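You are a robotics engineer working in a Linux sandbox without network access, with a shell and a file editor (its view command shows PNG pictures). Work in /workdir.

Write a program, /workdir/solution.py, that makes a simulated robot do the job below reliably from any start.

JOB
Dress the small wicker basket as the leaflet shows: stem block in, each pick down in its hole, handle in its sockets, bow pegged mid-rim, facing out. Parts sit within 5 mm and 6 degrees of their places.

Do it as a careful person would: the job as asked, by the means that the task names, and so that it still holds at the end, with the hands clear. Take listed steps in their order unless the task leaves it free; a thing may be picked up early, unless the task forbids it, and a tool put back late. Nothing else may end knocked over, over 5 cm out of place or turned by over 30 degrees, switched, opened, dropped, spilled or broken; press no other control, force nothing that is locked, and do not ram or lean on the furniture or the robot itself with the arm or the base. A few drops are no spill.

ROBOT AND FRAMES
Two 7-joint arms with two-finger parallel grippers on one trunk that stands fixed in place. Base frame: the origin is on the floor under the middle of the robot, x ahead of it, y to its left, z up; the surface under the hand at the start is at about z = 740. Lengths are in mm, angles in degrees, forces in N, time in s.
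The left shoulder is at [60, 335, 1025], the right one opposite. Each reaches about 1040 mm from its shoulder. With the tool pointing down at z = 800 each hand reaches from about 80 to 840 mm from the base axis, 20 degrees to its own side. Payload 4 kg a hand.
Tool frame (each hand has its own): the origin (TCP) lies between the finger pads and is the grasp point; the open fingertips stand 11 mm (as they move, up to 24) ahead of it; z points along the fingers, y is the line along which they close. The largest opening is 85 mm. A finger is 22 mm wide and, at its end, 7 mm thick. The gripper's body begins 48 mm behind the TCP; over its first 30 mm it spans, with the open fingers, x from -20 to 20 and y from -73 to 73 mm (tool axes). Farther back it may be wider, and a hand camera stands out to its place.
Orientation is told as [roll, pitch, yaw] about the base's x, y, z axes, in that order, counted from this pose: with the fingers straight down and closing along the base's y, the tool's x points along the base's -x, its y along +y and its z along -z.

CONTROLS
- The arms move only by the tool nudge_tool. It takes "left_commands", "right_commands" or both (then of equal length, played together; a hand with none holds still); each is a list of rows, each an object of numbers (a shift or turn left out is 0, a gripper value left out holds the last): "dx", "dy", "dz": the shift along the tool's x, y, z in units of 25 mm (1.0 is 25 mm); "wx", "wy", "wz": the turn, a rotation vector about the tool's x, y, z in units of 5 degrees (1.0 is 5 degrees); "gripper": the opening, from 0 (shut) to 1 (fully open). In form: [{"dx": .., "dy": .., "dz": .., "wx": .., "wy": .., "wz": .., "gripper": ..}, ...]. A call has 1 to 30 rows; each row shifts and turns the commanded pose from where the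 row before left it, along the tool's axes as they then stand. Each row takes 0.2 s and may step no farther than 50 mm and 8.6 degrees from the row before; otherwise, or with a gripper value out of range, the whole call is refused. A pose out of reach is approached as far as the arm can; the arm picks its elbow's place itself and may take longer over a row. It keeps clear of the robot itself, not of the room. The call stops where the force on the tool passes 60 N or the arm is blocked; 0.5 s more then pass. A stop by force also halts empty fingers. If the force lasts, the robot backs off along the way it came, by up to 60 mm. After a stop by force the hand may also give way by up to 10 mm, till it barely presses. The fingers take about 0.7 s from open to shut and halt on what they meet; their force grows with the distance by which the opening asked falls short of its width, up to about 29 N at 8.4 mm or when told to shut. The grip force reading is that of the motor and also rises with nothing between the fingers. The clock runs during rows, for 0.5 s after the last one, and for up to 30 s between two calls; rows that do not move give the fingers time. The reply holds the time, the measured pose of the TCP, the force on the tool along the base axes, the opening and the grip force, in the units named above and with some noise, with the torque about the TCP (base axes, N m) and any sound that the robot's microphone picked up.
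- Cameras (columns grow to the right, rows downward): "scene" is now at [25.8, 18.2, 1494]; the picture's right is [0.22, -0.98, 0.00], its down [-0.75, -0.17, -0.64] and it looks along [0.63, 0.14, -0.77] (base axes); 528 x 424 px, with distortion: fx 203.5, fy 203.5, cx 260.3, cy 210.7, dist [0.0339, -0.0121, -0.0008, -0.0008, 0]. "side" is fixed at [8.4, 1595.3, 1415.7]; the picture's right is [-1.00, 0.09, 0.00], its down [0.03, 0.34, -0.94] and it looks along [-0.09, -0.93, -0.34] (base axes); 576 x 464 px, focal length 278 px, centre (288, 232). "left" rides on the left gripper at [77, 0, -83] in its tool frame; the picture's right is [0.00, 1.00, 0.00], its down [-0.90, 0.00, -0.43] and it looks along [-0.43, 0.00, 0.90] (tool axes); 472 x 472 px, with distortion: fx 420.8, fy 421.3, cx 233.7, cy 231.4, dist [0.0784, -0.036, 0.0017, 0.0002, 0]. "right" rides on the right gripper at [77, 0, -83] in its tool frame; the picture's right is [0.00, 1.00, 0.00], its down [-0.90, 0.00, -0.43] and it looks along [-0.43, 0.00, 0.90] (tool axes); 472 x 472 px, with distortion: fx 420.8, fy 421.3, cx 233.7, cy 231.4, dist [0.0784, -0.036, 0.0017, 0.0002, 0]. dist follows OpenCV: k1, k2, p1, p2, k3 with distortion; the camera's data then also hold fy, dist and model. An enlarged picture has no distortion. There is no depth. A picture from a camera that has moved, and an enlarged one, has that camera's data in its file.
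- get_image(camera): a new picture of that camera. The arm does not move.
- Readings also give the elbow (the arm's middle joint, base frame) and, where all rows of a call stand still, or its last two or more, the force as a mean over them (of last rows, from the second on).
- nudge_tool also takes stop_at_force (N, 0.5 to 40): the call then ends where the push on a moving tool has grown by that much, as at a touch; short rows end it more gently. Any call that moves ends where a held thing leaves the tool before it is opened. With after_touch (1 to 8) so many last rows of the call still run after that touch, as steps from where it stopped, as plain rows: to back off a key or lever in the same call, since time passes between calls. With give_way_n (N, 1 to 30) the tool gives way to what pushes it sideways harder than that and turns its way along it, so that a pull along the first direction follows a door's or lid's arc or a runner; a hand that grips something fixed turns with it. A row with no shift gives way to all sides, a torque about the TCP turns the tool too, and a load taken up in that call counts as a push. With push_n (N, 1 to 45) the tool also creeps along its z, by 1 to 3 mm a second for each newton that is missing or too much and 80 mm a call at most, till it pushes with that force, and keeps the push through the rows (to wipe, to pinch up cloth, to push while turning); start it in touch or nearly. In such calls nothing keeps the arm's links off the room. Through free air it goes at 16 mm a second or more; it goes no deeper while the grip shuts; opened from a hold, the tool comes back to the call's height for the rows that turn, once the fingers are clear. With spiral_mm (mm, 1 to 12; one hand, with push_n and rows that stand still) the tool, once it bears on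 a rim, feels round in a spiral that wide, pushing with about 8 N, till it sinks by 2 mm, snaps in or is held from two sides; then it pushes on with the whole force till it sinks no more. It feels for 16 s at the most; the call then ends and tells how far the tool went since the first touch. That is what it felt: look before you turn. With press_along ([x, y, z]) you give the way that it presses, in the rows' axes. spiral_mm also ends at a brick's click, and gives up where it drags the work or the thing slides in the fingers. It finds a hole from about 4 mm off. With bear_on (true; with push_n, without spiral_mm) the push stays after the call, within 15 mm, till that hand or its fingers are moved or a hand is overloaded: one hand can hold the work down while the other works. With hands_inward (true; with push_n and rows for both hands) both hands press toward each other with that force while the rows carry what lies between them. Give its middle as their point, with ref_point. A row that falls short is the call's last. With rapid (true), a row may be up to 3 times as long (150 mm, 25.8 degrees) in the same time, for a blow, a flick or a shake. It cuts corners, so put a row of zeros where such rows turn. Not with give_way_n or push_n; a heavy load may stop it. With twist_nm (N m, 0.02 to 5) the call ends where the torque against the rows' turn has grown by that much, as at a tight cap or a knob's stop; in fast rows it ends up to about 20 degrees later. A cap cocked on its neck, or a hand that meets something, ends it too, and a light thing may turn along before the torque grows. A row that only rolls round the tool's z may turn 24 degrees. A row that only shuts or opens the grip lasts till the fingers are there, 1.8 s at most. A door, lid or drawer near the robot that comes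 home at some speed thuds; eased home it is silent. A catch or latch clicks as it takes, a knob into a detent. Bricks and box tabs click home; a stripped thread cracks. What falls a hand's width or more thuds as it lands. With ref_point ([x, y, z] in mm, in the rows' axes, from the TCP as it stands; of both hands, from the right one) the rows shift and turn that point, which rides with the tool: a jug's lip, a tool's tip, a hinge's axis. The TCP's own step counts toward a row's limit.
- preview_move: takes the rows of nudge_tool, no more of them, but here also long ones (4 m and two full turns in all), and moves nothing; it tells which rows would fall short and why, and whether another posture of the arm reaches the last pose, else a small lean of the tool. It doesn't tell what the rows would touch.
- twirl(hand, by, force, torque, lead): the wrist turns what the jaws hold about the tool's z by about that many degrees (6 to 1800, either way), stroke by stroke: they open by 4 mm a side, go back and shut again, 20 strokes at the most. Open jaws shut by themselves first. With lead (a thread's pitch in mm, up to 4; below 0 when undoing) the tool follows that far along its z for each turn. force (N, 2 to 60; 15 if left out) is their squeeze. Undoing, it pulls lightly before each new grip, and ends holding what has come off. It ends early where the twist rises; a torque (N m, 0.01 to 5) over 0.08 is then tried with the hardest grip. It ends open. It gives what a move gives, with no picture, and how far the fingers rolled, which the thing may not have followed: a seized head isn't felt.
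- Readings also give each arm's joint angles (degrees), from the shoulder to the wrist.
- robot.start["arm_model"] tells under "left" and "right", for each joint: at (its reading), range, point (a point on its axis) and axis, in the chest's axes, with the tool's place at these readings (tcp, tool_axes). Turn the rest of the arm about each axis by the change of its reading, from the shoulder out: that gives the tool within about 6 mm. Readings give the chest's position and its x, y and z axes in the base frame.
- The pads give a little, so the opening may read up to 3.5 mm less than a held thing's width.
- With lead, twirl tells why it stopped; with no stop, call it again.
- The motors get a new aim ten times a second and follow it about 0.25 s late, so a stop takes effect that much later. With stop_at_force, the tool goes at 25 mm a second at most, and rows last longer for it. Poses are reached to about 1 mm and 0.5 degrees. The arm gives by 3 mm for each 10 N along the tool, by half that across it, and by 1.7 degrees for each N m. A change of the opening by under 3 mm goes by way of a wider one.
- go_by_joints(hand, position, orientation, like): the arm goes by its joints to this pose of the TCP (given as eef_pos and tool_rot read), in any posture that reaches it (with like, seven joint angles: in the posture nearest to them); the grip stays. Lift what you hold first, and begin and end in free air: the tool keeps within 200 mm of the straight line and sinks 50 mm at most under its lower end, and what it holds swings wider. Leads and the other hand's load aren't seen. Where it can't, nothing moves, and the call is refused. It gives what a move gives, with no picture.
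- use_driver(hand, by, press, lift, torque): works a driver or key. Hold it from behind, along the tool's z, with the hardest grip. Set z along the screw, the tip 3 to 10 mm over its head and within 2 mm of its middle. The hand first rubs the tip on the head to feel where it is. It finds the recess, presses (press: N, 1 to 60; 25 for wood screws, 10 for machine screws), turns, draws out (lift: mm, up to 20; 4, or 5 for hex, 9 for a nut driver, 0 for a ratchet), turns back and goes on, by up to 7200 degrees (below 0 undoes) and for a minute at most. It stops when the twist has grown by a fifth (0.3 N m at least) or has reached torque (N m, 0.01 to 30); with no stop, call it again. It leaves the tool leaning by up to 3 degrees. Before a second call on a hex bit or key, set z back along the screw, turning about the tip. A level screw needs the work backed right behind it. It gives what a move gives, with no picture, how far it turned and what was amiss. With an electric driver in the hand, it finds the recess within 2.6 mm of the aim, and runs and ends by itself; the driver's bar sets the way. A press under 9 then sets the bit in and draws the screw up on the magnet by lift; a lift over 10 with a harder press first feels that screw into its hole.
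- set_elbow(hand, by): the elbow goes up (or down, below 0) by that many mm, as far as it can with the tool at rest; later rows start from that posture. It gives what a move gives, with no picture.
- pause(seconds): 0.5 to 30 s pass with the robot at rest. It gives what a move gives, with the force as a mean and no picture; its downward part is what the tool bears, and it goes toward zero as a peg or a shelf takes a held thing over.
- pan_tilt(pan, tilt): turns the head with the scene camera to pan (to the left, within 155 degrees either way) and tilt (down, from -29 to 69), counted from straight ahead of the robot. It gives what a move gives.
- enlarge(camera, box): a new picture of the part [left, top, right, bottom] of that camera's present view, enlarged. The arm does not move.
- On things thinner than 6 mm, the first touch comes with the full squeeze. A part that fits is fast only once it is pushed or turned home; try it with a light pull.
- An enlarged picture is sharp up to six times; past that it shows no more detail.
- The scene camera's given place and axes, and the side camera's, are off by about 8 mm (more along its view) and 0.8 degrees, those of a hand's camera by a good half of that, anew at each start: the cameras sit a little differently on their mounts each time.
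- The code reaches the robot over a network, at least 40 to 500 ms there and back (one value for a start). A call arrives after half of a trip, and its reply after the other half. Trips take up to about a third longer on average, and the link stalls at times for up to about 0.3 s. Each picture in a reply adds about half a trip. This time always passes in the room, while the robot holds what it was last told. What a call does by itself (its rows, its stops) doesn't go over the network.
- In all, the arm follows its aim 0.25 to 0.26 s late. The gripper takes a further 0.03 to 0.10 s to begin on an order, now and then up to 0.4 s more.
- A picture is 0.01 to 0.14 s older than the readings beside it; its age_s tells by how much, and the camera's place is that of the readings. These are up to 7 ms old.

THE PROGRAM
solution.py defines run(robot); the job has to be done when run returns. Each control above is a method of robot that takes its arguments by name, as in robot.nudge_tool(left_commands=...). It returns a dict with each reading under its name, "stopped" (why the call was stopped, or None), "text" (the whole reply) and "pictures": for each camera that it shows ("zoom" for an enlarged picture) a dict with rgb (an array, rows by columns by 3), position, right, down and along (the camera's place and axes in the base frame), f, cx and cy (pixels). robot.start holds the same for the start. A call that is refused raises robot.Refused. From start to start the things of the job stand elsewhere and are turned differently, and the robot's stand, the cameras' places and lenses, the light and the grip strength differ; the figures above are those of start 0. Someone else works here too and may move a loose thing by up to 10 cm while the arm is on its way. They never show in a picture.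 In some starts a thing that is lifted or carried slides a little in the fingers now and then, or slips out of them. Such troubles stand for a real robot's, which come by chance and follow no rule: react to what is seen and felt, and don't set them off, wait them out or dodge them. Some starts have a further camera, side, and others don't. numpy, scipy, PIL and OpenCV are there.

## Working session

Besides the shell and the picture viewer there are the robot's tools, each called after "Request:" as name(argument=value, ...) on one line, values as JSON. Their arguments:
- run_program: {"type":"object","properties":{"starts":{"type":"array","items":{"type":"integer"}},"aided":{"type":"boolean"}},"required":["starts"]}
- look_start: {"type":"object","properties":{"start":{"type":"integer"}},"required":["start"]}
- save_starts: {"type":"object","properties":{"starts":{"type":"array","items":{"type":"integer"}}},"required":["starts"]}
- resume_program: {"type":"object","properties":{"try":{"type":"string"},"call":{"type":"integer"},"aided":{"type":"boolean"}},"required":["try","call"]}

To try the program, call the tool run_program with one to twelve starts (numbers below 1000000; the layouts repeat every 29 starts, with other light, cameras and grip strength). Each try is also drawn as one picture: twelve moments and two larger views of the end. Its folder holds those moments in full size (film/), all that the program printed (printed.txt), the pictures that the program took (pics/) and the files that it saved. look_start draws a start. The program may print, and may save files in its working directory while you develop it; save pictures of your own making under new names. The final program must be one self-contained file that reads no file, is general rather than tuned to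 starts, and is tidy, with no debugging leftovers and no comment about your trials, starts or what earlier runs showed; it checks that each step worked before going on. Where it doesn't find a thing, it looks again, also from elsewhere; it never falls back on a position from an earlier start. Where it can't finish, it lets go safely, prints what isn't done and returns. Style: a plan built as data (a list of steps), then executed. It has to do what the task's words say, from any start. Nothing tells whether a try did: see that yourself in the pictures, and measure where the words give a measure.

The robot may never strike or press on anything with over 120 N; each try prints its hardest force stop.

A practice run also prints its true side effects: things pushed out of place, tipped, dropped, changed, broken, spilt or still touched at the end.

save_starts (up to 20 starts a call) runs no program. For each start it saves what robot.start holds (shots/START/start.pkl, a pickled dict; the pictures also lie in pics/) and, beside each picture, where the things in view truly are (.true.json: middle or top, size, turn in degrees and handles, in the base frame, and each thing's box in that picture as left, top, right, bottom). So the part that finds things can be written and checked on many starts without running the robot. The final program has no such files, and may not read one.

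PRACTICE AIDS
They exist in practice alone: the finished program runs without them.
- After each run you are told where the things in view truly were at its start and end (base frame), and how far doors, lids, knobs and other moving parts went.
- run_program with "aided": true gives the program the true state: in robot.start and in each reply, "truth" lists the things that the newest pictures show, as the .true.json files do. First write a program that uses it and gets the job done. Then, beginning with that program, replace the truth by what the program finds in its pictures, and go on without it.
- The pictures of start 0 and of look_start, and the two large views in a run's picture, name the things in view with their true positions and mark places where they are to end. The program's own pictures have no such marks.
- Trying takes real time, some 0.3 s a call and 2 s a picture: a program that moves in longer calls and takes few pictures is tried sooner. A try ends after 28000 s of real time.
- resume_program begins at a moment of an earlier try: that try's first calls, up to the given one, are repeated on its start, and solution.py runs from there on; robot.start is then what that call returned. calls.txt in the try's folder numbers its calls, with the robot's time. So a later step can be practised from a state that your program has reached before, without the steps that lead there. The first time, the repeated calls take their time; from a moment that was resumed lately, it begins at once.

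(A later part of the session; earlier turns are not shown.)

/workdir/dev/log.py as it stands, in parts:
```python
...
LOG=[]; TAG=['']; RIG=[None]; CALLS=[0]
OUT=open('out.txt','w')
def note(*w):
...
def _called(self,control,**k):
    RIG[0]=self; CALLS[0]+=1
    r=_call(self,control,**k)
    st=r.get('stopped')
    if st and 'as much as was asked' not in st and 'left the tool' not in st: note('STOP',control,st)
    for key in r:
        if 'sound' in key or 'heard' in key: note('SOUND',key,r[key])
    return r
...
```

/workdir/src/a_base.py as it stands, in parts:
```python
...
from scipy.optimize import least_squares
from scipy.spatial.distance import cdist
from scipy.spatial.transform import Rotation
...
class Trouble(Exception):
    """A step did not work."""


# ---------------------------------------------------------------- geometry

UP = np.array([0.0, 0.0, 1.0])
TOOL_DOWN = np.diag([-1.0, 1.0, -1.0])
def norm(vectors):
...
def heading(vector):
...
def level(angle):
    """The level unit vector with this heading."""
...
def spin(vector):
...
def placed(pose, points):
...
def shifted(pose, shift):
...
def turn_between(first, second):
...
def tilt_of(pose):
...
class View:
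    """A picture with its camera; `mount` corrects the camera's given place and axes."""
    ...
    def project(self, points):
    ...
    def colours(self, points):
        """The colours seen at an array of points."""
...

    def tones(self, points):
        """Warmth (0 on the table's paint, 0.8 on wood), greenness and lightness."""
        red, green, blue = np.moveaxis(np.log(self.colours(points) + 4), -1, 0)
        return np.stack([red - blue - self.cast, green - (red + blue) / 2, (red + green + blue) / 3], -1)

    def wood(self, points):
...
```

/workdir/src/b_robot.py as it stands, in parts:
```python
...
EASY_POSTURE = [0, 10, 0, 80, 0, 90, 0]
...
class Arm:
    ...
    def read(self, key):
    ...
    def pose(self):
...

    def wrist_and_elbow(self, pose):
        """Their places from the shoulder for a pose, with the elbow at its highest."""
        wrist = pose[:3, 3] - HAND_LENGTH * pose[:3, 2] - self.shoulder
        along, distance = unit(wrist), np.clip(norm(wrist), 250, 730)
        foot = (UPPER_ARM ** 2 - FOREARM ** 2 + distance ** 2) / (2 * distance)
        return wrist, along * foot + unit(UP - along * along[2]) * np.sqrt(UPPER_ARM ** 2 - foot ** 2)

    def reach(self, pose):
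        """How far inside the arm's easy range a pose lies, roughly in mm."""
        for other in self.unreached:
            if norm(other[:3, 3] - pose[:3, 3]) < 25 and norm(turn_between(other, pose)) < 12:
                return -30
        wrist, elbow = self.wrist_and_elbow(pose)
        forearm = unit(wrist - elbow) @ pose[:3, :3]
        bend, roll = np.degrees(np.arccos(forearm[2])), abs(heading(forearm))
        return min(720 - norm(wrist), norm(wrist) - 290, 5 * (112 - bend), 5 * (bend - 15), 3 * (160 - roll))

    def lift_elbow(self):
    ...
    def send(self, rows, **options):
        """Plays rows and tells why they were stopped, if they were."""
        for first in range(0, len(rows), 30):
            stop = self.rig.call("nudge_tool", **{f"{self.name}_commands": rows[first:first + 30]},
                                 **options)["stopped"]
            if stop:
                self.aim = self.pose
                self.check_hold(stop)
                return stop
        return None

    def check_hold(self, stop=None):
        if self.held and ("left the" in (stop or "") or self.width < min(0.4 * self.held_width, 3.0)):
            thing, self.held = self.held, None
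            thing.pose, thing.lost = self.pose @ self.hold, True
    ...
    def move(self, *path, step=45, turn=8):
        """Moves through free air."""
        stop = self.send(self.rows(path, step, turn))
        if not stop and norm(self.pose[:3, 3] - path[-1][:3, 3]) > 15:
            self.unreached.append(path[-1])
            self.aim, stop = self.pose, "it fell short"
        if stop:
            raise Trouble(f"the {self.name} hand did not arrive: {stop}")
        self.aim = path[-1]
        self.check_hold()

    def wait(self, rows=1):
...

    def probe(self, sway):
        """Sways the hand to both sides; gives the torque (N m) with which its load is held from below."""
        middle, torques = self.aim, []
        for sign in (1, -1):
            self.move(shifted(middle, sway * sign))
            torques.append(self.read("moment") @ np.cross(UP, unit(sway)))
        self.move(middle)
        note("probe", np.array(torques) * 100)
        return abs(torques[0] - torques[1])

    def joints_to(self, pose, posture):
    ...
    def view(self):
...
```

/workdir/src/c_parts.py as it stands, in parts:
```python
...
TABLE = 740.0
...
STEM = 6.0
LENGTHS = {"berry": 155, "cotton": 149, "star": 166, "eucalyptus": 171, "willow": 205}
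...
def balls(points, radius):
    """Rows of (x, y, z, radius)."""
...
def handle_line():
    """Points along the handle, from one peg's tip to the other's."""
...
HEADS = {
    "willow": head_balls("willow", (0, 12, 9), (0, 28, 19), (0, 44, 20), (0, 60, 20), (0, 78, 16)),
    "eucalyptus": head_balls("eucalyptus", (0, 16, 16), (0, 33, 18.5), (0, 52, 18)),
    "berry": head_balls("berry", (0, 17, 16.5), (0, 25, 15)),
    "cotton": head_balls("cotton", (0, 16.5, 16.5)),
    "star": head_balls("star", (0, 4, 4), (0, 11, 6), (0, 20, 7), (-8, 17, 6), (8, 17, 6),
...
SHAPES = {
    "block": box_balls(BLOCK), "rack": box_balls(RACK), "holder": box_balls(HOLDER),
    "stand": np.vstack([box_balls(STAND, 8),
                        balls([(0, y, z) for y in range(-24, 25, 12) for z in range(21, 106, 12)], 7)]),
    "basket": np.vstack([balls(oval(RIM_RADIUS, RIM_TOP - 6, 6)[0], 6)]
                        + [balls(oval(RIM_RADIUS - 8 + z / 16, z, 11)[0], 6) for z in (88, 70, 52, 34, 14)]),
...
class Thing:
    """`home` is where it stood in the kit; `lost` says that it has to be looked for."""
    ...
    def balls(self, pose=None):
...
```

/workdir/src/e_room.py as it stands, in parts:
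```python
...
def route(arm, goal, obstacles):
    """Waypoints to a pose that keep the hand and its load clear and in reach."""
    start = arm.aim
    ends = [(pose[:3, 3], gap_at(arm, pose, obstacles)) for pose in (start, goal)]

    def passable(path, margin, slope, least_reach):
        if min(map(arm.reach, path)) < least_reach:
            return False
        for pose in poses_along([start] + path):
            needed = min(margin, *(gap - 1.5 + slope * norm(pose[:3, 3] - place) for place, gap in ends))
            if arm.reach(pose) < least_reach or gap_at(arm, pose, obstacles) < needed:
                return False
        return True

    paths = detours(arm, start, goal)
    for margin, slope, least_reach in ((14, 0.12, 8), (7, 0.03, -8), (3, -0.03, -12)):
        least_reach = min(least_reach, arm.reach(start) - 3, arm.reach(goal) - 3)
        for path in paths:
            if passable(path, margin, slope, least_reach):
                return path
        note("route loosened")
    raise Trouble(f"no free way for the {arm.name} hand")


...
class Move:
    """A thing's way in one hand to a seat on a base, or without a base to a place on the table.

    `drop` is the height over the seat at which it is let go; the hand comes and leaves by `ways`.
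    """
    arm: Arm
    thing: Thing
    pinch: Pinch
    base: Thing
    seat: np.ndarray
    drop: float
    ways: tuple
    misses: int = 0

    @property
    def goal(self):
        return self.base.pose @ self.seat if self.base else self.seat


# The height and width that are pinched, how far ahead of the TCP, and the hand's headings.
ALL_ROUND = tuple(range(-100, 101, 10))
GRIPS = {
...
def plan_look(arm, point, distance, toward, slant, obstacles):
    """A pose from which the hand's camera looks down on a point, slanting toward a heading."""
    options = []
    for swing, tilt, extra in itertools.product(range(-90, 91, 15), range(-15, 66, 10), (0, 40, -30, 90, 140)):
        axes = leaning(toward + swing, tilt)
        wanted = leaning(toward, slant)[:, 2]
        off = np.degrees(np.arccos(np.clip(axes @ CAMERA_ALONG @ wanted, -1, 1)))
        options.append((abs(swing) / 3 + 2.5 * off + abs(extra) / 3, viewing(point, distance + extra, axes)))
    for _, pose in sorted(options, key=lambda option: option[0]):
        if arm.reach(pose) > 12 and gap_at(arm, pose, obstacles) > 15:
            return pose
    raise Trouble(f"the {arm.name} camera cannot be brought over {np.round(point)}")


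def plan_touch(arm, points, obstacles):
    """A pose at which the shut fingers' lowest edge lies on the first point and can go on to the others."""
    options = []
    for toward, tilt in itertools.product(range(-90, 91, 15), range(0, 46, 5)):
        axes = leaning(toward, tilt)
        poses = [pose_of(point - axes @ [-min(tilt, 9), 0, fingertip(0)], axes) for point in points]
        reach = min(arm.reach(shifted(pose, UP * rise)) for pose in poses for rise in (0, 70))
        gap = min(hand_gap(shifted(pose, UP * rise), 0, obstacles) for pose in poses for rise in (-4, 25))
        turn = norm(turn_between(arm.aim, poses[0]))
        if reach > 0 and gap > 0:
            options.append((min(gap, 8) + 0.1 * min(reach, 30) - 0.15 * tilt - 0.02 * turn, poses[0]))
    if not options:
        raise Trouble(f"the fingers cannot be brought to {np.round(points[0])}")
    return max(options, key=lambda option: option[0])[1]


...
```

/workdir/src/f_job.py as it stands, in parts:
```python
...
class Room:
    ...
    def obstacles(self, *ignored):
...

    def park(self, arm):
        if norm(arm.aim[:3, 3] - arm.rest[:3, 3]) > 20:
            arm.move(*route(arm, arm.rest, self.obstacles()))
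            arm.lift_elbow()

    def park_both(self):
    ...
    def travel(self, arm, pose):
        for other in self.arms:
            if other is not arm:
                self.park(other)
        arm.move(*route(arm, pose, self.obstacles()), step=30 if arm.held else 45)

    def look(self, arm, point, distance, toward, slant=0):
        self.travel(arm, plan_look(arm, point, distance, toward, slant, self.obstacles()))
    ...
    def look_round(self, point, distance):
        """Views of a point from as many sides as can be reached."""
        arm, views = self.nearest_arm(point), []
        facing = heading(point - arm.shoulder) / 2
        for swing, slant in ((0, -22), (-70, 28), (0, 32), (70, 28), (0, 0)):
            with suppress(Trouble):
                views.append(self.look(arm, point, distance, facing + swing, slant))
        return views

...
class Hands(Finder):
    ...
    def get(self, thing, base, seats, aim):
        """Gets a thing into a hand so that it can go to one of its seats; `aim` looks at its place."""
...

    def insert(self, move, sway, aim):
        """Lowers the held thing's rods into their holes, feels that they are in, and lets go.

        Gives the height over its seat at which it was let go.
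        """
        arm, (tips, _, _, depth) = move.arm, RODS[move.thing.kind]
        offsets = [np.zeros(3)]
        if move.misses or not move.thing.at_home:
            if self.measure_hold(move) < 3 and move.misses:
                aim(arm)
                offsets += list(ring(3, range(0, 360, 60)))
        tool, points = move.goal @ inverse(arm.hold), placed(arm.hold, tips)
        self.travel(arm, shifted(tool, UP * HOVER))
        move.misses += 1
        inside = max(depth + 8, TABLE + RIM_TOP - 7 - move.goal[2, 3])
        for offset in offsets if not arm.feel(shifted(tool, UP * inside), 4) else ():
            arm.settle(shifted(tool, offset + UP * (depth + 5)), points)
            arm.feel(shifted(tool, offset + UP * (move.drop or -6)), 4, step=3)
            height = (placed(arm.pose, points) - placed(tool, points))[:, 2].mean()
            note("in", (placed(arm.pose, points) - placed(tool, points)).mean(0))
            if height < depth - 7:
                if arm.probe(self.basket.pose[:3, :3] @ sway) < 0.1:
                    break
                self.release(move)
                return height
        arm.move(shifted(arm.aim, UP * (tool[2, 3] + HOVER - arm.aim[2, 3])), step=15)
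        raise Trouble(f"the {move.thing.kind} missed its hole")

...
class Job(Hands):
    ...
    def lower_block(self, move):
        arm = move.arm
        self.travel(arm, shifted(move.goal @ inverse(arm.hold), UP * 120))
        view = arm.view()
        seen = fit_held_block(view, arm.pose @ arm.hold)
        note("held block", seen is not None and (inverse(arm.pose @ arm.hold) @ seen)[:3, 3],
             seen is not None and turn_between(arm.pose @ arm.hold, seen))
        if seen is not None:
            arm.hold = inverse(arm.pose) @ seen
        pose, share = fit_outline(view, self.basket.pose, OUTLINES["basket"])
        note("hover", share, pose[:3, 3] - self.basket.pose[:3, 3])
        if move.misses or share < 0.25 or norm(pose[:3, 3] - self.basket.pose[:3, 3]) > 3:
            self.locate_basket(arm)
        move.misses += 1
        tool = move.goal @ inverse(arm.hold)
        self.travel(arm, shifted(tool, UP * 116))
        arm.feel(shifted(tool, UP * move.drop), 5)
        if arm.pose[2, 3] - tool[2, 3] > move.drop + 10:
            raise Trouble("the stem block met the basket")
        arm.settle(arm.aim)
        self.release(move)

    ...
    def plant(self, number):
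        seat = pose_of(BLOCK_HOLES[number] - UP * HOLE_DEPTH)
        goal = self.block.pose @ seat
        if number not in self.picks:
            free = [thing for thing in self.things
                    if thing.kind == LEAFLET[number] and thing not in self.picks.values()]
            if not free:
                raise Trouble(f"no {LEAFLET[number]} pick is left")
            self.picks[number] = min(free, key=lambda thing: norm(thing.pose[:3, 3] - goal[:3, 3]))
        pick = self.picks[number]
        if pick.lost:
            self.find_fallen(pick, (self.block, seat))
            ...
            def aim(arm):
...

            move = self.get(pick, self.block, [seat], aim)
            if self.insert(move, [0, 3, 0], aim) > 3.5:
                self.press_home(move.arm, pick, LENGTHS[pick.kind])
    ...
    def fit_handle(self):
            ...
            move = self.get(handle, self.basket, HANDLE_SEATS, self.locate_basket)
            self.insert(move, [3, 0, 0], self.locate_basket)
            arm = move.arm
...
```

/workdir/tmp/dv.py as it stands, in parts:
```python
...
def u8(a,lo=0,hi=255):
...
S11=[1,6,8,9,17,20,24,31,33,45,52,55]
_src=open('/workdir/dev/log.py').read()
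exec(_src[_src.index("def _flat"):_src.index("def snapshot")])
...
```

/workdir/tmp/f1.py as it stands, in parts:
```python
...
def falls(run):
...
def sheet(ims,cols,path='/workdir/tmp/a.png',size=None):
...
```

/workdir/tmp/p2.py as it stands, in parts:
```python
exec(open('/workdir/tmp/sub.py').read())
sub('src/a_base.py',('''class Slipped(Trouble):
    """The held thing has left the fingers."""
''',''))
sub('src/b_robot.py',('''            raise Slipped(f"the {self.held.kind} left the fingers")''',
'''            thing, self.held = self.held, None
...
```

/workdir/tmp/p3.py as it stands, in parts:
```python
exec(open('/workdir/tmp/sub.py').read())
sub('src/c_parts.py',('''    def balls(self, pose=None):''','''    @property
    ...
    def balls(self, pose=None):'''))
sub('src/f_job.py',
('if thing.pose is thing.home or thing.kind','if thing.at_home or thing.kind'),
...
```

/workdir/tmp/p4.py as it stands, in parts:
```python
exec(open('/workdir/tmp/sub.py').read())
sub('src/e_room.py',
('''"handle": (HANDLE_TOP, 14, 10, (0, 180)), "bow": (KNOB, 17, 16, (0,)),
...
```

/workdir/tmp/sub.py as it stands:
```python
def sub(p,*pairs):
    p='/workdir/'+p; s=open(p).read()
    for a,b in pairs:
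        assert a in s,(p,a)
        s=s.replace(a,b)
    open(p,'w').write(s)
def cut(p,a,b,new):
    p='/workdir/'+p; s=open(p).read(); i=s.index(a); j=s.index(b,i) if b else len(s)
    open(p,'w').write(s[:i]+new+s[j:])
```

```bash
cd /workdir && cat tmp/dry.py && cat > tmp/p1.py <<'E'
exec(open('/workdir/tmp/sub.py').read())
sub('src/a_base.py',('''    """A step did not work."""
''','''    """A step did not work."""


class OutOfReach(Trouble):
    """A hand cannot get to a pose."""
'''))
sub('src/b_robot.py',
('''    def wrist_and_elbow(self, pose):''','''    @property
    def twisted(self):
        """Whether the shoulder or the wrist has flipped, so that the joints are near their stops."""
        angles = self.read("joint angles")
        return np.abs(angles[[0, 2, 4]]).max() > 100 or angles[5] < 0

    def wrist_and_elbow(self, pose):'''),
('5 * (bend - 15)','5 * (bend - 20)'),
('''        if not stop and norm(self.pose[:3, 3] - path[-1][:3, 3]) > 15:
            self.unreached.append(path[-1])
            self.aim, stop = self.pose, "it fell short"
        if stop:
            raise Trouble(f"the {self.name} hand did not arrive: {stop}")
        self.aim = path[-1]
        self.check_hold()
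''','''        if stop:
            raise Trouble(f"the {self.name} hand did not arrive: {stop}")
        self.aim = path[-1]
        self.check_hold()
        if norm(self.pose[:3, 3] - self.aim[:3, 3]) > 15 or norm(turn_between(self.pose, self.aim)) > 8:
            self.unreached += [] if self.twisted else [self.aim]
            self.aim = self.pose
            raise OutOfReach(f"the {self.name} hand fell short")
'''),
('''    def probe(self, sway):
        """Sways the hand to both sides; gives the torque (N m) with which its load is held from below."""
''','''    def probe(self, sway):
        """Sways the hand to both sides; gives the torque (N m) with which its load is held from below."""
'''))
sub('src/e_room.py',('raise Trouble(f"no free way','raise OutOfReach(f"no free way'),
('raise Trouble(f"the {arm.name} camera','raise OutOfReach(f"the {arm.name} camera'),
('raise Trouble(f"the fingers cannot','raise OutOfReach(f"the fingers cannot'))
sub('src/f_job.py',
('''    def park(self, arm):
        if norm(arm.aim[:3, 3] - arm.rest[:3, 3]) > 20:
            arm.move(*route(arm, arm.rest, self.obstacles()))
            arm.lift_elbow()
''','''    def untwist(self, arm):
        """Raises the hand and takes it to its rest by the joints, into the arm's easy posture."""
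        note("untwist", arm.name, arm.read("joint angles"))
        with suppress(OutOfReach):
            arm.move(*route(arm, shifted(arm.aim, UP * max(0, arm.rest[2, 3] - 20 - arm.aim[2, 3])),
                            self.obstacles()))
        arm.joints_to(arm.rest, EASY_POSTURE)

    def park(self, arm):
        if norm(arm.aim[:3, 3] - arm.rest[:3, 3]) > 20 and not arm.twisted:
            with suppress(OutOfReach):
                arm.move(*route(arm, arm.rest, self.obstacles()))
        if norm(arm.aim[:3, 3] - arm.rest[:3, 3]) > 20 or arm.twisted:
            self.untwist(arm)
        arm.lift_elbow()
'''),
('''                self.park(other)
        arm.move(''','''                self.park(other)
        if arm.twisted:
            self.untwist(arm)
        arm.move('''),
('''            with suppress(Trouble):
                views.append(self.look(arm, point, distance''','''            with suppress(OutOfReach):
                views.append(self.look(arm, point, distance'''),
('def insert(self, move, sway, aim):','def insert(self, move, aim):'),
('''                if arm.probe(self.basket.pose[:3, :3] @ sway) < 0.1:''','''                across, along = self.basket.pose[:3, :2].T
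                if arm.probe(3 * (across if abs(across @ tool[:3, 1]) > 0.9 else along)) < 0.1:'''),
('self.insert(move, [0, 3, 0], aim)','self.insert(move, aim)'),
('self.insert(move, [3, 0, 0], self.locate_basket)','self.insert(move, self.locate_basket)'),
('self.basket.pose[:3, 3]) > 3:','self.basket.pose[:3, 3]) > 8:'))
sub('dev/log.py',('''    st=r.get('stopped')
''','''    st=r.get('stopped')
    print(CALLS[0],'%.0f'%self.reading.get('time_s',0),control,*[np.round(self.reading[s+'_'+q]).astype(int).tolist() for s in ('left','right') for q in ('eef_pos','joint angles')],file=JOINTS,flush=True)
'''),("OUT=open('out.txt','w')","OUT=open('out.txt','w'); JOINTS=open('joints.txt','w')"))
E
python tmp/p1.py && time python tmp/dry.py 2>&1 | cut -c1-220 | tail -40
```

```text
import json,sys
exec(open('/workdir/tmp/dv.py').read())
NOTES=[]; CLOCK=[0]; MINGAP=[]
def note(*w): NOTES.append(' '.join(('%.0f'%x if isinstance(x,float) else str(x)) for x in w))
class Fake:
    Refused=KeyError
    def __init__(s,n): s.start=pickle.load(open(f'/workdir/shots/{n}/start.pkl','rb'))
def setpose(a,p):
    a.aim=p; a.rig.reading[a.name+'_eef_pos']=p[:3,3]; a.rig.reading[a.name+'_tool_rot']=Rotation.from_matrix(p[:3,:3]@TOOL_DOWN).as_euler('xyz',degrees=True)
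def _move(a,*path,step=45,turn=8):
    CLOCK[0]+=0.2*len(a.rows(path,step,turn))+0.9
    r=min(a.reach(p) for p in poses_along([a.aim]+list(path)))
    if r<-12: note('!!reach',r,a.name,path[-1][:3,3])
    setpose(a,path[-1])
def _feel(a,goal,force,step=5):
    CLOCK[0]+=0.2*len(a.rows([goal],step,2))+0.9
    if sys._getframe(1).f_code.co_name=='touch': setpose(a,shifted(goal,UP*12)); return True
    if sys._getframe(1).f_code.co_name=='lower': setpose(a,shifted(goal,UP*7)); return True
    setpose(a,goal); return False
def _grip(a,o):
    a.opening=o; CLOCK[0]+=1.5
    f=sys._getframe(1)
    a.rig.reading[a.name+'_gripper_width']=f.f_locals['move'].pinch.width if o==0 and 'move' in f.f_locals else o
def _joints(a,p,q): CLOCK[0]+=1.3; setpose(a,p)
Arm.move,Arm.feel,Arm.grip,Arm.joints_to=_move,_feel,_grip,_joints
Arm.probe=lambda a,s:1; Arm.view=Arm.lift_elbow=lambda a:None; Arm.wait=lambda a,n=1:None
block_holes=lambda *a:{}; fit_block=lambda p,*a:(p,12); fit_held_block=lambda v,p:p; fit_outline=lambda v,p,o:(p,1)
head_shares=lambda v,p:dict.fromkeys(LENGTHS,1.)
class Back(View):
    def wood(s,pts):
        rays=pts.reshape(-1,3)-s.place; rays/=norm(rays)[:,None]
        o=s.job.obstacles(); o=o[::2]; d=o[:,:3]-s.place
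        miss=np.sqrt((norm(d)**2-(rays@d.T)**2).clip(0))-o[:,3]-3
        hit=s.place+rays*((TABLE-s.place[2])/rays[:,2:])
        return ((miss.min(1)<0)|(hit[:,0]<s.edge))*1.
class Dry(Job):
    def setup(s,n):
        T=json.load(open(f'/workdir/shots/{n}/pics/000_scene.true.json'))['things']
        for cam in ('left','right','side'):
            f=f'/workdir/shots/{n}/pics/000_{cam}.true.json'
            if os.path.exists(f): T+=[t for t in json.load(open(f))['things'] if not any(u['name']==t['name'] and norm(np.array(u['centre'])-t['centre'])<9 for u in T)]
        g=lambda k:[t for t in T if k in t['name']]
        b=g('stem block')[0]; s.block=s.add('block',standing(*b['centre'][:2],TABLE,b['yaw']+90))
        b=g('wicker')[0]; s.basket=s.add('basket',standing(*b['centre'][:2],TABLE,b['yaw']+90))
        b=g('bow')[0]; st=s.add('stand',standing(b['centre'][0]+6.5,b['centre'][1]+2,TABLE,0)); s.bow=s.add('bow',st.pose@BOW_ON_STAND,st)
        off=st.pose[:3,3]-[545.5,-236,TABLE]
        h=s.add('holder',standing(555+off[0],556+off[1],TABLE,0)); s.handle=s.add('handle',h.pose@HANDLE_IN_HOLDER,h)
        for y,kinds in ((-103,'cotton star berry eucalyptus willow willow'),(422,'cotton berry eucalyptus star willow willow')):
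            r=s.add('rack',standing(495+off[0],y+off[1],TABLE,0))
            for k,f in zip(kinds.split(),RACK_FEET): s.add(k,r.pose@pose_of(f),r)
        s.edge=362+off[0]
        for a in s.arms: setpose(a,a.rest)
        s.rig.scene_view=lambda *a:View(s.rig.scene_frame)
    def locate_basket(s,arm,point=None):
        s.look(arm,placed(s.basket.pose,UP*104) if point is None else point,340,yaw_of(s.basket.pose))
    def locate_block(s,arm): s.look(arm,placed(s.block.pose,UP*45),360,yaw_of(s.block.pose))
    def locate_hole(s,arm,number): s.locate_basket(arm,placed(s.block.pose,BLOCK_HOLES[number]*[1,.7,1]))
    def touch(s,arm,thing,top,force=5,shift=np.zeros(3)):
        if shift.any(): note('!!drag',shift); thing.pose=shifted(thing.pose,shift)
        return Job.touch(s,arm,thing,top,force,shift)
    def measure_hold(s,move):
        arm,(tips,radius,length,_)=move.arm,RODS[move.thing.kind]
        spots=[placed(s.basket.pose,[-ahead,aside*arm.side,30]) for aside in (40,90,0,-50) for ahead in (135,160,200)]
        B=Back(s.rig.scene_frame); B.job=s; B.edge=s.edge
        for tip in tips:
            for p in plan_showing(arm,tip,length,spots,B,s.obstacles()): s.travel(arm,p)
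        return 0
    def insert(s,move,sway,aim):
        if MISS and move.thing.at_home:
            tool=move.goal@inverse(move.arm.hold); s.travel(move.arm,shifted(tool,UP*HOVER)); move.misses=1
        return Job.insert(s,move,sway,aim)
MISS=False
def dry(n,steps=PLAN[7:]):
    j=Dry(Fake(n)); j.setup(n); NOTES.clear(); CLOCK[0]=0
    for st in steps:
        try: getattr(j,st.action.__name__)(*st.arguments)
        except Trouble as t:
            note('!!',st.name,t)
            for a in j.arms: a.held=None; setpose(a,a.rest)
    j.park_both()
    return j
if __name__=='__main__':
    MISS='miss' in sys.argv
    for n in [int(a) for a in sys.argv[1:] if a.isdigit()] or range(29):
        t=time.time(); j=dry(n)
        takes=[x.split() for x in NOTES if x.startswith('take')]
        print(n,'%.0fs cpu %.0fs'%(time.time()-t,CLOCK[0]),j.basket.pose[:2,3],' '.join(f"{x[2][0]}{wrap(float(x[4])):.0f}/{x[6]}/{x[10]}" for x in takes),'loose',sum('loosened' in x for x in NOTES),[x for x in NOTES if x.startswith('!!')],flush=True)
Traceback (most recent call last):
  File "/workdir/tmp/dry.py", line 85, in <module>
    t=time.time(); j=dry(n)
                     ~~~^^^
  File "/workdir/tmp/dry.py", line 76, in dry
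    try: getattr(j,st.action.__name__)(*st.arguments)
         ~~~~~~~~~~~~~~~~~~~~~~~~~~~~~^^^^^^^^^^^^^^^
  File "<string>", line 611, in plant
TypeError: Dry.insert() missing 1 required positional argument: 'aim'
real	0m0.982s
user	0m1.008s
sys	0m0.082s
```

```bash
cd /workdir && sed -i 's/def insert(s,move,sway,aim)/def insert(s,move,aim)/; s/Job.insert(s,move,sway,aim)/Job.insert(s,move,aim)/; s/^Arm.probe=/Arm.twisted=False; Arm.probe=/' tmp/dry.py && (python tmp/dry.py $(seq 0 14) miss > tmp/d1.txt 2>&1 & python tmp/dry.py $(seq 15 28) miss > tmp/d2.txt 2>&1; wait); cat tmp/d1.txt tmp/d2.txt | awk '{printf "%s %s %s %s ",$1,$2,$4,$(NF>18?19:1); i=index($0,"loose"); print substr($0,i,300)}'
```

```text
0 12s 712s l0/10/15 loose 0 []
1 7s 719s l0/10/15 loose 0 []
2 13s 737s l0/10/15 loose 0 []
3 7s 700s l0/10/15 loose 0 []
4 18s 711s l0/10/15 loose 0 []
5 13s 717s l0/10/15 loose 0 []
6 12s 715s l0/10/15 loose 0 []
7 12s 720s l0/10/15 loose 0 []
8 8s 737s l0/20/18 loose 0 []
9 7s 744s l0/10/15 loose 0 []
10 13s 709s l0/10/15 loose 0 []
11 8s 712s l0/10/15 loose 0 []
12 8s 702s l0/10/15 loose 0 []
13 8s 722s l0/10/15 loose 0 []
14 11s 725s l0/10/15 loose 0 []
15 8s 715s l0/10/15 loose 0 []
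16 7s 704s l0/10/15 loose 0 []
17 14s 735s l0/20/18 loose 1 []
18 8s 714s l0/10/15 loose 0 []
19 8s 737s l0/10/15 loose 0 ['!!drag [-15.   0.   0.]']
20 7s 701s l0/10/15 loose 0 []
21 8s 716s l0/10/15 loose 0 []
22 9s 740s l0/10/15 loose 0 ['!!drag [-15.   0.   0.]']
23 7s 745s l0/10/15 loose 0 []
24 8s 736s l0/5/15 loose 0 []
25 7s 714s l0/10/15 loose 0 []
26 9s 727s l0/15/15 loose 0 []
27 13s 743s l0/10/15 loose 0 []
28 8s 719s l0/10/15 loose 0 []
```

```bash
cd /workdir && cat > tmp/f2.py <<'E'
exec(open('/workdir/tmp/f1.py').read().split("if __name__")[0])
ims=[]
for run,k,i in (('026_start0',1,3),('026_start0',2,2),('026_start9',1,0),('026_start9',3,1)):
    F=list(falls(run))[k]; e=[e for e in F['log'] if e['cam']!='scene'][i]
    v=View(e['pic']); r,g,b=np.moveaxis(np.log(cv2.GaussianBlur(v.rgb.astype(np.float32),(0,0),1)+4),-1,0)
    print(v.cast)
    ims+=[v.rgb,cv2.applyColorMap(u8(r-b-v.cast,-0.3,1.7),cv2.COLORMAP_TURBO)[...,::-1],cv2.applyColorMap(u8(g-(r+b)/2,-0.2,0.4),cv2.COLORMAP_TURBO)[...,::-1],cv2.applyColorMap(u8((r+g+b)/3,2.5,5.5),cv2.COLORMAP_TURBO)[...,::-1]]
sheet(ims,4,size=(380,380))
E
python tmp/f2.py
```

```text
-0.16296130950941318
-0.13423104285768106
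-0.08365002928692496
-0.047913355695897504
```

View /workdir/tmp/a.png

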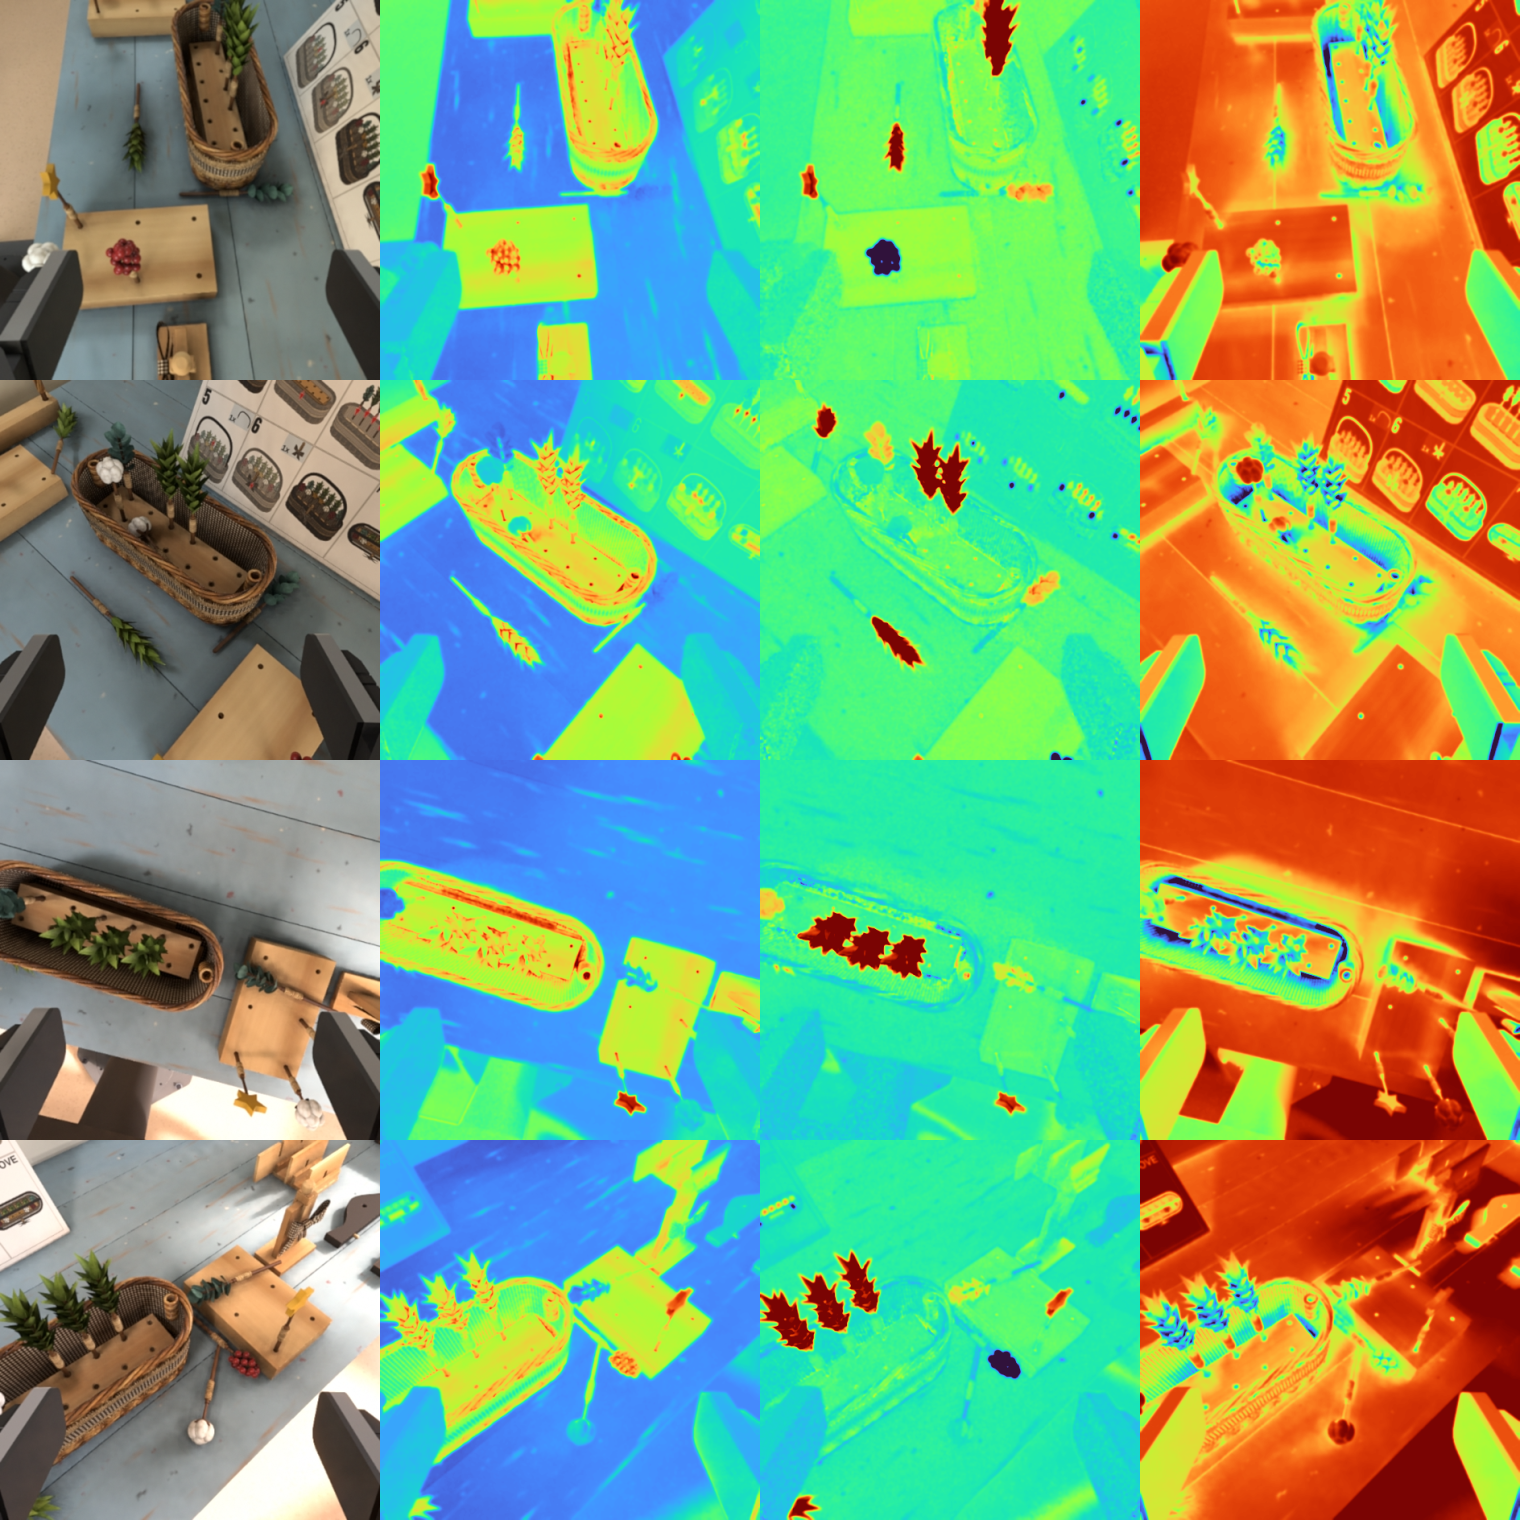

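```bash
cd /workdir && cat > src/d_vision2.py <<'E'


# ---------------------------------------------------------------- finding what has fallen

# Warmth and greenness, the latter counted from the picture's median.
SURFACE_TONES = {"willow": (0.92, 0.46), "eucalyptus": (0.1, 0.15), "star": (1.35, 0.22), "berry": (1.25, -0.5),
                 "cotton": (0.36, -0.02), "paint": (0.0, 0.0), "wood": (0.85, 0.02), "wicker": (1.25, -0.03)}


class Sight:
    """What a hand camera's view shows of a lost thing, between the things that are known."""

    def __init__(self, view, kind, known):
        self.view = view
        self.tones = view.tones_of(cv2.GaussianBlur(view.rgb.astype(np.float32), (0, 0), 0.8))
        self.tones[..., 1] -= np.median(self.tones[..., 1])
        if kind in LENGTHS:
            off = {name: norm((self.tones[..., :2] - tone) * [1, 3]) for name, tone in SURFACE_TONES.items()}
            own = off.pop(kind)
            head = np.clip(0.5 + (np.min(list(off.values()), 0) - own) / 0.12, 0, 1)
            if kind == "cotton":
                light = self.tones[..., 2]
                around = cv2.morphologyEx(light, cv2.MORPH_OPEN, np.ones((55, 55), np.uint8))
                head *= np.clip((cv2.dilate(light, np.ones((5, 5), np.uint8)) - around - 0.15) / 0.2, 0, 1)
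            self.head = cv2.GaussianBlur(head, (0, 0), 3)

        self.depth = np.full(view.rgb.shape[:2], 9e3, np.float32)
        solids = np.vstack([thing.balls() for thing in known])
        self.cover(solids, 1.5, 1)
        for thing in known:
            if thing.kind == kind:
                self.cover(thing.balls()[-len(HEADS[kind]):], 7, 0)
        rows, columns = view.size[::-1]
        self.depth[int(0.65 * rows):, np.abs(np.arange(columns) / columns - 0.5) > 0.23] = 0

    def cover(self, solids, grow, share):
        """Notes how far the view reaches where these balls are seen: by this share of their depth."""
        depths = (solids[:, :3] - self.view.place) @ self.view.axes[:, 2]
        radii = (solids[:, 3] + grow) * self.view.focal[0] / depths
        pixels = np.rint(self.view.project(solids[:, :3])).clip(-999, 1999).astype(int)
        for index in np.argsort(-depths)[:np.sum(depths > 50)]:
            cv2.circle(self.depth, pixels[index].tolist(), int(radii[index]), depths[index] * share, -1)

    def read(self, image, pixels):
        columns, rows = np.moveaxis(np.rint(pixels).clip(0, self.view.size - 1).astype(int), -1, 0)
        return image[rows, columns]

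    def locate(self, points):
        """The points' pixels, their depths, and whether nothing known hides them."""
        pixels, depths = self.view.project(points), (points - self.view.place) @ self.view.axes[:, 2]
        inside = np.all((pixels > 2) & (pixels < self.view.size - 3), -1)
        return pixels, depths, inside & (depths > 50) & (depths < self.read(self.depth, pixels))

    def heads(self, points):
        """The evidence, above or below 0, that a pick's head is at each point."""
        pixels, _, seen = self.locate(points)
        return seen * (self.read(self.head, pixels) - 0.45)

    def rods(self, points, radius):
        """The evidence that a brown rod runs through each of a line's points."""
        pixels, depths, seen = self.locate(points)
        aside = np.gradient(pixels, axis=-2)[..., ::-1] * [1, -1]
        aside *= ((radius + 3.5) * self.view.focal[0] / depths.clip(50) / (norm(aside) + 1e-6))[..., None]
        middle, left, right = (self.read(self.tones, pixels + aside * sign) for sign in (0, 1, -1))
        ridge = np.sqrt(np.sum((middle - left) * (middle - right) * [1, 4, 0.8], -1).clip(0))
        return seen * (np.tanh(ridge / 0.4) * np.clip((middle[..., 0] - 0.3) / 0.25, 0, 1) - 0.35)


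def star_face():
    """Points all over the star's face."""
    arms = [level(angle)[[2, 1, 0]] * radius for angle in range(0, 360, 72) for radius in (7, 13)]
    return np.array(arms) + UP * (LENGTHS["star"] - 19)


# The points of a thing at which its head shows, and those along its rod, with the rod's radius.
HEAD_DEPTHS = {"willow": (8, 84), "eucalyptus": (8, 58), "berry": (8, 34), "cotton": (7, 27)}
HEAD_MARKS = {"star": star_face(), **{kind: UP * (LENGTHS[kind] - np.linspace(*depths, 8))[:, None]
                                      for kind, depths in HEAD_DEPTHS.items()}}
ROD_MARKS = {"handle": (handle_line(), 7),
             **{kind: (UP * np.arange(2, marks[:, 2].min() - 12, 7)[:, None], STEM / 2)
                for kind, marks in HEAD_MARKS.items()}}


def likeness(sights, kind, poses, obstacles):
    """For each of many poses, how well the views show a thing there; 0 is no evidence."""
    def at_poses(points):
        return points @ poses[:, :3, :3].transpose(0, 2, 1) + poses[:, None, :3, 3]

    line, radius = ROD_MARKS[kind]
    line = at_poses(line)
    score = np.sum([sight.rods(line, radius).mean(1) for sight in sights], 0)
    if kind in HEAD_MARKS:
        score += np.sum([sight.heads(at_poses(HEAD_MARKS[kind])).mean(1) for sight in sights], 0)
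    distances, nearest = KDTree(obstacles[:, :3]).query(line[:, ::2])
    sunk = np.maximum(obstacles[nearest, 3] - distances, TABLE + radius - 2 - line[:, ::2, 2])
    return score / len(sights) - 0.05 * sunk.clip(0).mean(1)


def polish(sights, kind, pose, obstacles):
    """The pose nearby that the views bear out best, and its likeness."""
    random, middle = np.random.default_rng(0), SHAPES[kind][:, :3].mean(0)
    mean, spread = np.zeros(6), np.diag([4, 4, 6, 3, 3, 30 if kind == "star" else 3]) ** 2.0

    def posed(values):
        turns = spin(values[:, 3:])
        changes = np.tile(np.eye(4), (len(values), 1, 1))
        changes[:, :3, :3], changes[:, :3, 3] = turns, values[:, :3] + middle - turns @ middle
        return pose @ changes

    for _ in range(10):
        values = random.multivariate_normal(mean, spread, 300)
        best = values[np.argsort(-likeness(sights, kind, posed(values), obstacles))[:30]]
        mean, spread = best.mean(0), 0.7 * np.cov(best.T) + 0.3 * spread
    return likeness(sights, kind, posed(mean[None]), obstacles)[0], posed(mean[None])[0]


def head_places(sights, middle, count):
    """The places round a point where the views agree best on a pick's head."""
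    cells = np.stack(np.meshgrid(*(np.arange(-300, 301, 6) + middle[:2, None]), TABLE + np.arange(8, 225, 6)), -1)
    votes = ndimage.uniform_filter(np.sum([sight.heads(cells) for sight in sights], 0), 3)
    for _ in range(count):
        place = cells[np.unravel_index(votes.argmax(), votes.shape)]
        if votes.max() > 0.35:
            yield place
        votes[norm(cells - place) < 28] = 0


@cache
def all_directions(count=5000):
    """Axes whose z points evenly to all sides; x is as near to straight up as it can be."""
    rises = np.degrees(np.arcsin(np.linspace(-1, 1, count)))
    return Rotation.from_euler("ZY", np.c_[np.arange(count) * 137.508, rises - 90], degrees=True).as_matrix()


def find_pick(sights, kind, middle, obstacles):
    """The likeness and the pose of a pick that may lie anyhow round a point."""
    found = [(0.0, None)]
    for place in head_places(sights, middle, 6):
        poses = np.tile(np.eye(4), (len(all_directions()), 1, 1))
        poses[:, :3, :3] = all_directions()
        poses[:, :3, 3] = place - all_directions() @ HEAD_MARKS[kind].mean(0)
        poses = poses[poses[:, 2, 3] > TABLE - 8]
        scores = likeness(sights, kind, poses, obstacles)
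        for _ in range(2):
            pose = poses[scores.argmax()]
            found.append(polish(sights, kind, pose, obstacles))
            scores[poses[:, :3, 2] @ pose[:3, 2] > 0.97] = -1
    return max(found, key=lambda option: option[0])
E
cat > tmp/p1.py <<'E'
exec(open('/workdir/tmp/sub.py').read())
sub('src/a_base.py',('''    def tones(self, points):
        """Warmth (0 on the table's paint, 0.8 on wood), greenness and lightness."""
        red, green, blue = np.moveaxis(np.log(self.colours(points) + 4), -1, 0)
        return np.stack([red - blue - self.cast, green - (red + blue) / 2, (red + green + blue) / 3], -1)
''','''    def tones_of(self, colours):
        """Warmth (0 on the table's paint, 0.8 on wood), greenness and lightness."""
        red, green, blue = np.moveaxis(np.log(colours + 4), -1, 0)
        return np.stack([red - blue - self.cast, green - (red + blue) / 2, (red + green + blue) / 3], -1)

    def tones(self, points):
        return self.tones_of(self.colours(points))
'''),('from scipy.spatial.distance','from scipy.spatial import KDTree\nfrom scipy.spatial.distance'))
E
python tmp/p1.py; cat > tmp/f3.py <<'E'
exec(open('/workdir/tmp/f1.py').read().split("if __name__")[0])
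def views_of(F,which=0):
    hs=[]; n=0; last=None
    for e in F['log']:
        if e['cam']=='scene':
            if last!='scene': n+=1
        elif n==which: hs.append(View(e['pic'],e['mount'][e['cam']][0]))
        last=e['cam']
    return hs
def draw(v,kind,pose,crop=130):
    im=v.rgb.copy()
    if pose is None: return cv2.resize(im,(2*crop,2*crop))
    pts=placed(pose,np.vstack([ROD_MARKS[kind][0],HEAD_MARKS.get(kind,np.zeros((0,3)))])); px=v.project(pts)
    im=cv2.resize(im,None,fx=2,fy=2)
    for p in px: cv2.circle(im,tuple(int(x) for x in p*2+.5),1,(255,0,255),-1)
    c=np.clip(px.mean(0),crop,471-crop).astype(int)*2
    return im[c[1]-2*crop:c[1]+2*crop,c[0]-2*crop:c[0]+2*crop]
if __name__=='__main__':
  ims=[]
  for run in sys.argv[1:]:
    for F in falls(run):
        known=[Thing(k,p,p) for k,p in F['things']]; obs=np.vstack([t.balls() for t in known]); kind=F['kind']
        for which in (0,1):
            V=views_of(F,which)
            if not V: continue
            t=time.time(); S=[Sight(v,kind,known) for v in V]
            sc,pose=find_pick(S,kind,placed(F['last'],UP*60),obs)
            T=F['truth'][0]
            print(run,kind,len(V),'score %.2f'%sc,None if pose is None else (placed(pose,UP*LENGTHS[kind]/2)-T['centre'],round(tilt_of(pose)),T['tilt'],round(heading(pose[:3,2])),T['yaw']),'%.1fs'%(time.time()-t))
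            if which==0: ims+=[draw(v,kind,pose,100) for v in (V*3)[:3]]
  sheet(ims,6,size=(260,260))
E
python tmp/f3.py 026_start0 026_start9
```

```text
026_start0 willow 5 score 0.93 (array([ 0.39,  0.1 , -0.61]), 101, 98, 47, -58.0) 3.2s
026_start0 willow 4 score 0.96 (array([-1.35, -1.18, -2.82]), 99, 98, 47, -58.0) 2.1s
026_start0 eucalyptus 5 score 0.68 (array([ 1.41,  0.07, -0.44]), 86, 84, -5, 81.0) 1.5s
026_start0 eucalyptus 5 score 0.67 (array([ 1.7 ,  1.57, -1.29]), 85, 84, -4, 81.0) 1.9s
026_start0 cotton 4 score 0.57 (array([216.83,  14.56, 169.88]), 148, 79, 161, -105.0) 3.0s
026_start0 cotton 5 score 0.48 (array([ 176.7 , -123.76,   13.99]), 100, 79, 107, -105.0) 3.0s
026_start0 berry 3 score 0.75 (array([ 5.48,  4.73, -1.23]), 79, 86, -99, -8.0) 1.0s
026_start0 berry 4 score 0.84 (array([ 5.31,  3.76, -4.94]), 88, 86, -99, -8.0) 1.4s
026_start0 star 4 score 0.00 None 0.6s
026_start9 willow 4 score 0.67 (array([ 1.6 ,  1.18, -3.3 ]), 108, 103, -125, -176.0) 2.1s
026_start9 willow 5 score 0.78 (array([3.56, 3.94, 2.73]), 102, 103, -125, -176.0) 2.0s
026_start9 eucalyptus 5 score 0.53 (array([ 0.16, -1.35, -5.7 ]), 86, 82, 79, 165.0) 1.9s
026_start9 eucalyptus 5 score 0.68 (array([ 0.58, -2.75,  3.71]), 79, 82, 79, 165.0) 2.0s
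026_start9 cotton 5 score 0.98 (array([-2.24,  0.98, -0.67]), 84, 85, 125, -54.0) 3.2s
026_start9 cotton 5 score 0.96 (array([-1.77,  0.73,  0.97]), 83, 85, 124, -54.0) 2.7s
026_start9 berry 5 score 0.88 (array([-1.47, -2.04,  0.88]), 83, 84, 180, 90.0) 1.2s
026_start9 berry 3 score 0.71 (array([-25.13,  -0.6 ,  63.34]), 143, 84, 179, 90.0) 1.0s
026_start9 star 3 score 0.71 (array([ 0.2 ,  0.49, -1.7 ]), 89, 91, 62, 153.0) 0.9s
026_start9 star 4 score 0.91 (array([ 0.78, -0.54, -0.24]), 93, 91, 63, 153.0) 1.1s
```

```bash
cd /workdir && cat > tmp/p1.py <<'E'
exec(open('/workdir/tmp/sub.py').read())
cut('src/d_vision2.py','    distances, nearest = KDTree','def polish','''    shape = SHAPES[kind]
    points = at_poses(shape[:, :3])
    distances, nearest = KDTree(obstacles[:, :3]).query(points, distance_upper_bound=70)
    gaps = np.minimum(distances - np.r_[obstacles[:, 3], 0][nearest], points[..., 2] - TABLE) - shape[:, 3]
    sunk = (-gaps - 0.5 * shape[:, 3]).clip(0).mean(1)
    lower = shape[:, 2] < 0.42 * shape[:, 2].max()
    unborne = (gaps[:, lower].min(1) - 2).clip(0, 50) + (gaps[:, ~lower].min(1) - 2).clip(0, 50)
    return score / len(sights) - 0.08 * sunk - 0.008 * unborne


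''')
E
python tmp/p1.py; python tmp/f3.py 026_start0 026_start9
```

```text
026_start0 willow 5 score 0.91 (array([-0.72, -0.94, -2.04]), 99, 98, 46, -58.0) 2.4s
026_start0 willow 4 score 0.97 (array([-1.41, -1.3 , -2.71]), 99, 98, 47, -58.0) 2.1s
026_start0 eucalyptus 5 score 0.67 (array([ 1.47,  0.07, -0.46]), 85, 84, -5, 81.0) 1.5s
026_start0 eucalyptus 5 score 0.66 (array([ 1.7 ,  1.5 , -1.37]), 86, 84, -4, 81.0) 2.0s
026_start0 cotton 4 score 0.48 (array([304.16,  57.05, -45.84]), 85, 79, 170, -105.0) 2.1s
026_start0 cotton 5 score 0.47 (array([106.57, -90.73,  -4.39]), 75, 79, 21, -105.0) 2.6s
026_start0 berry 3 score 0.78 (array([ 3.41, -0.31, -7.11]), 88, 86, -100, -8.0) 1.1s
026_start0 berry 4 score 0.85 (array([ 5.41,  4.17, -4.82]), 88, 86, -99, -8.0) 1.4s
026_start0 star 4 score 0.00 None 0.5s
026_start9 willow 4 score 0.66 (array([ 1.55,  1.16, -3.35]), 107, 103, -125, -176.0) 2.3s
026_start9 willow 5 score 0.75 (array([ 0.52, -0.16, -1.74]), 104, 103, -125, -176.0) 2.3s
026_start9 eucalyptus 5 score 0.52 (array([-0.46, -1.04, -4.33]), 85, 82, 79, 165.0) 2.3s
026_start9 eucalyptus 5 score 0.68 (array([ 0.83, -0.07, -2.4 ]), 86, 82, 80, 165.0) 2.1s
026_start9 cotton 5 score 0.98 (array([-2.26,  0.99, -0.67]), 84, 85, 125, -54.0) 2.8s
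026_start9 cotton 5 score 0.96 (array([-1.85,  0.92,  0.87]), 84, 85, 124, -54.0) 2.9s
026_start9 berry 5 score 0.90 (array([-1.5 , -2.03,  1.24]), 83, 84, 180, 90.0) 1.2s
026_start9 berry 3 score 0.71 (array([-2.04, -1.23,  1.84]), 81, 84, 179, 90.0) 1.1s
026_start9 star 3 score 0.73 (array([ 0.17, -2.87,  3.44]), 94, 91, 64, 153.0) 1.0s
026_start9 star 4 score 0.91 (array([ 1.06, -0.3 ,  1.21]), 94, 91, 63, 153.0) 1.3s
```

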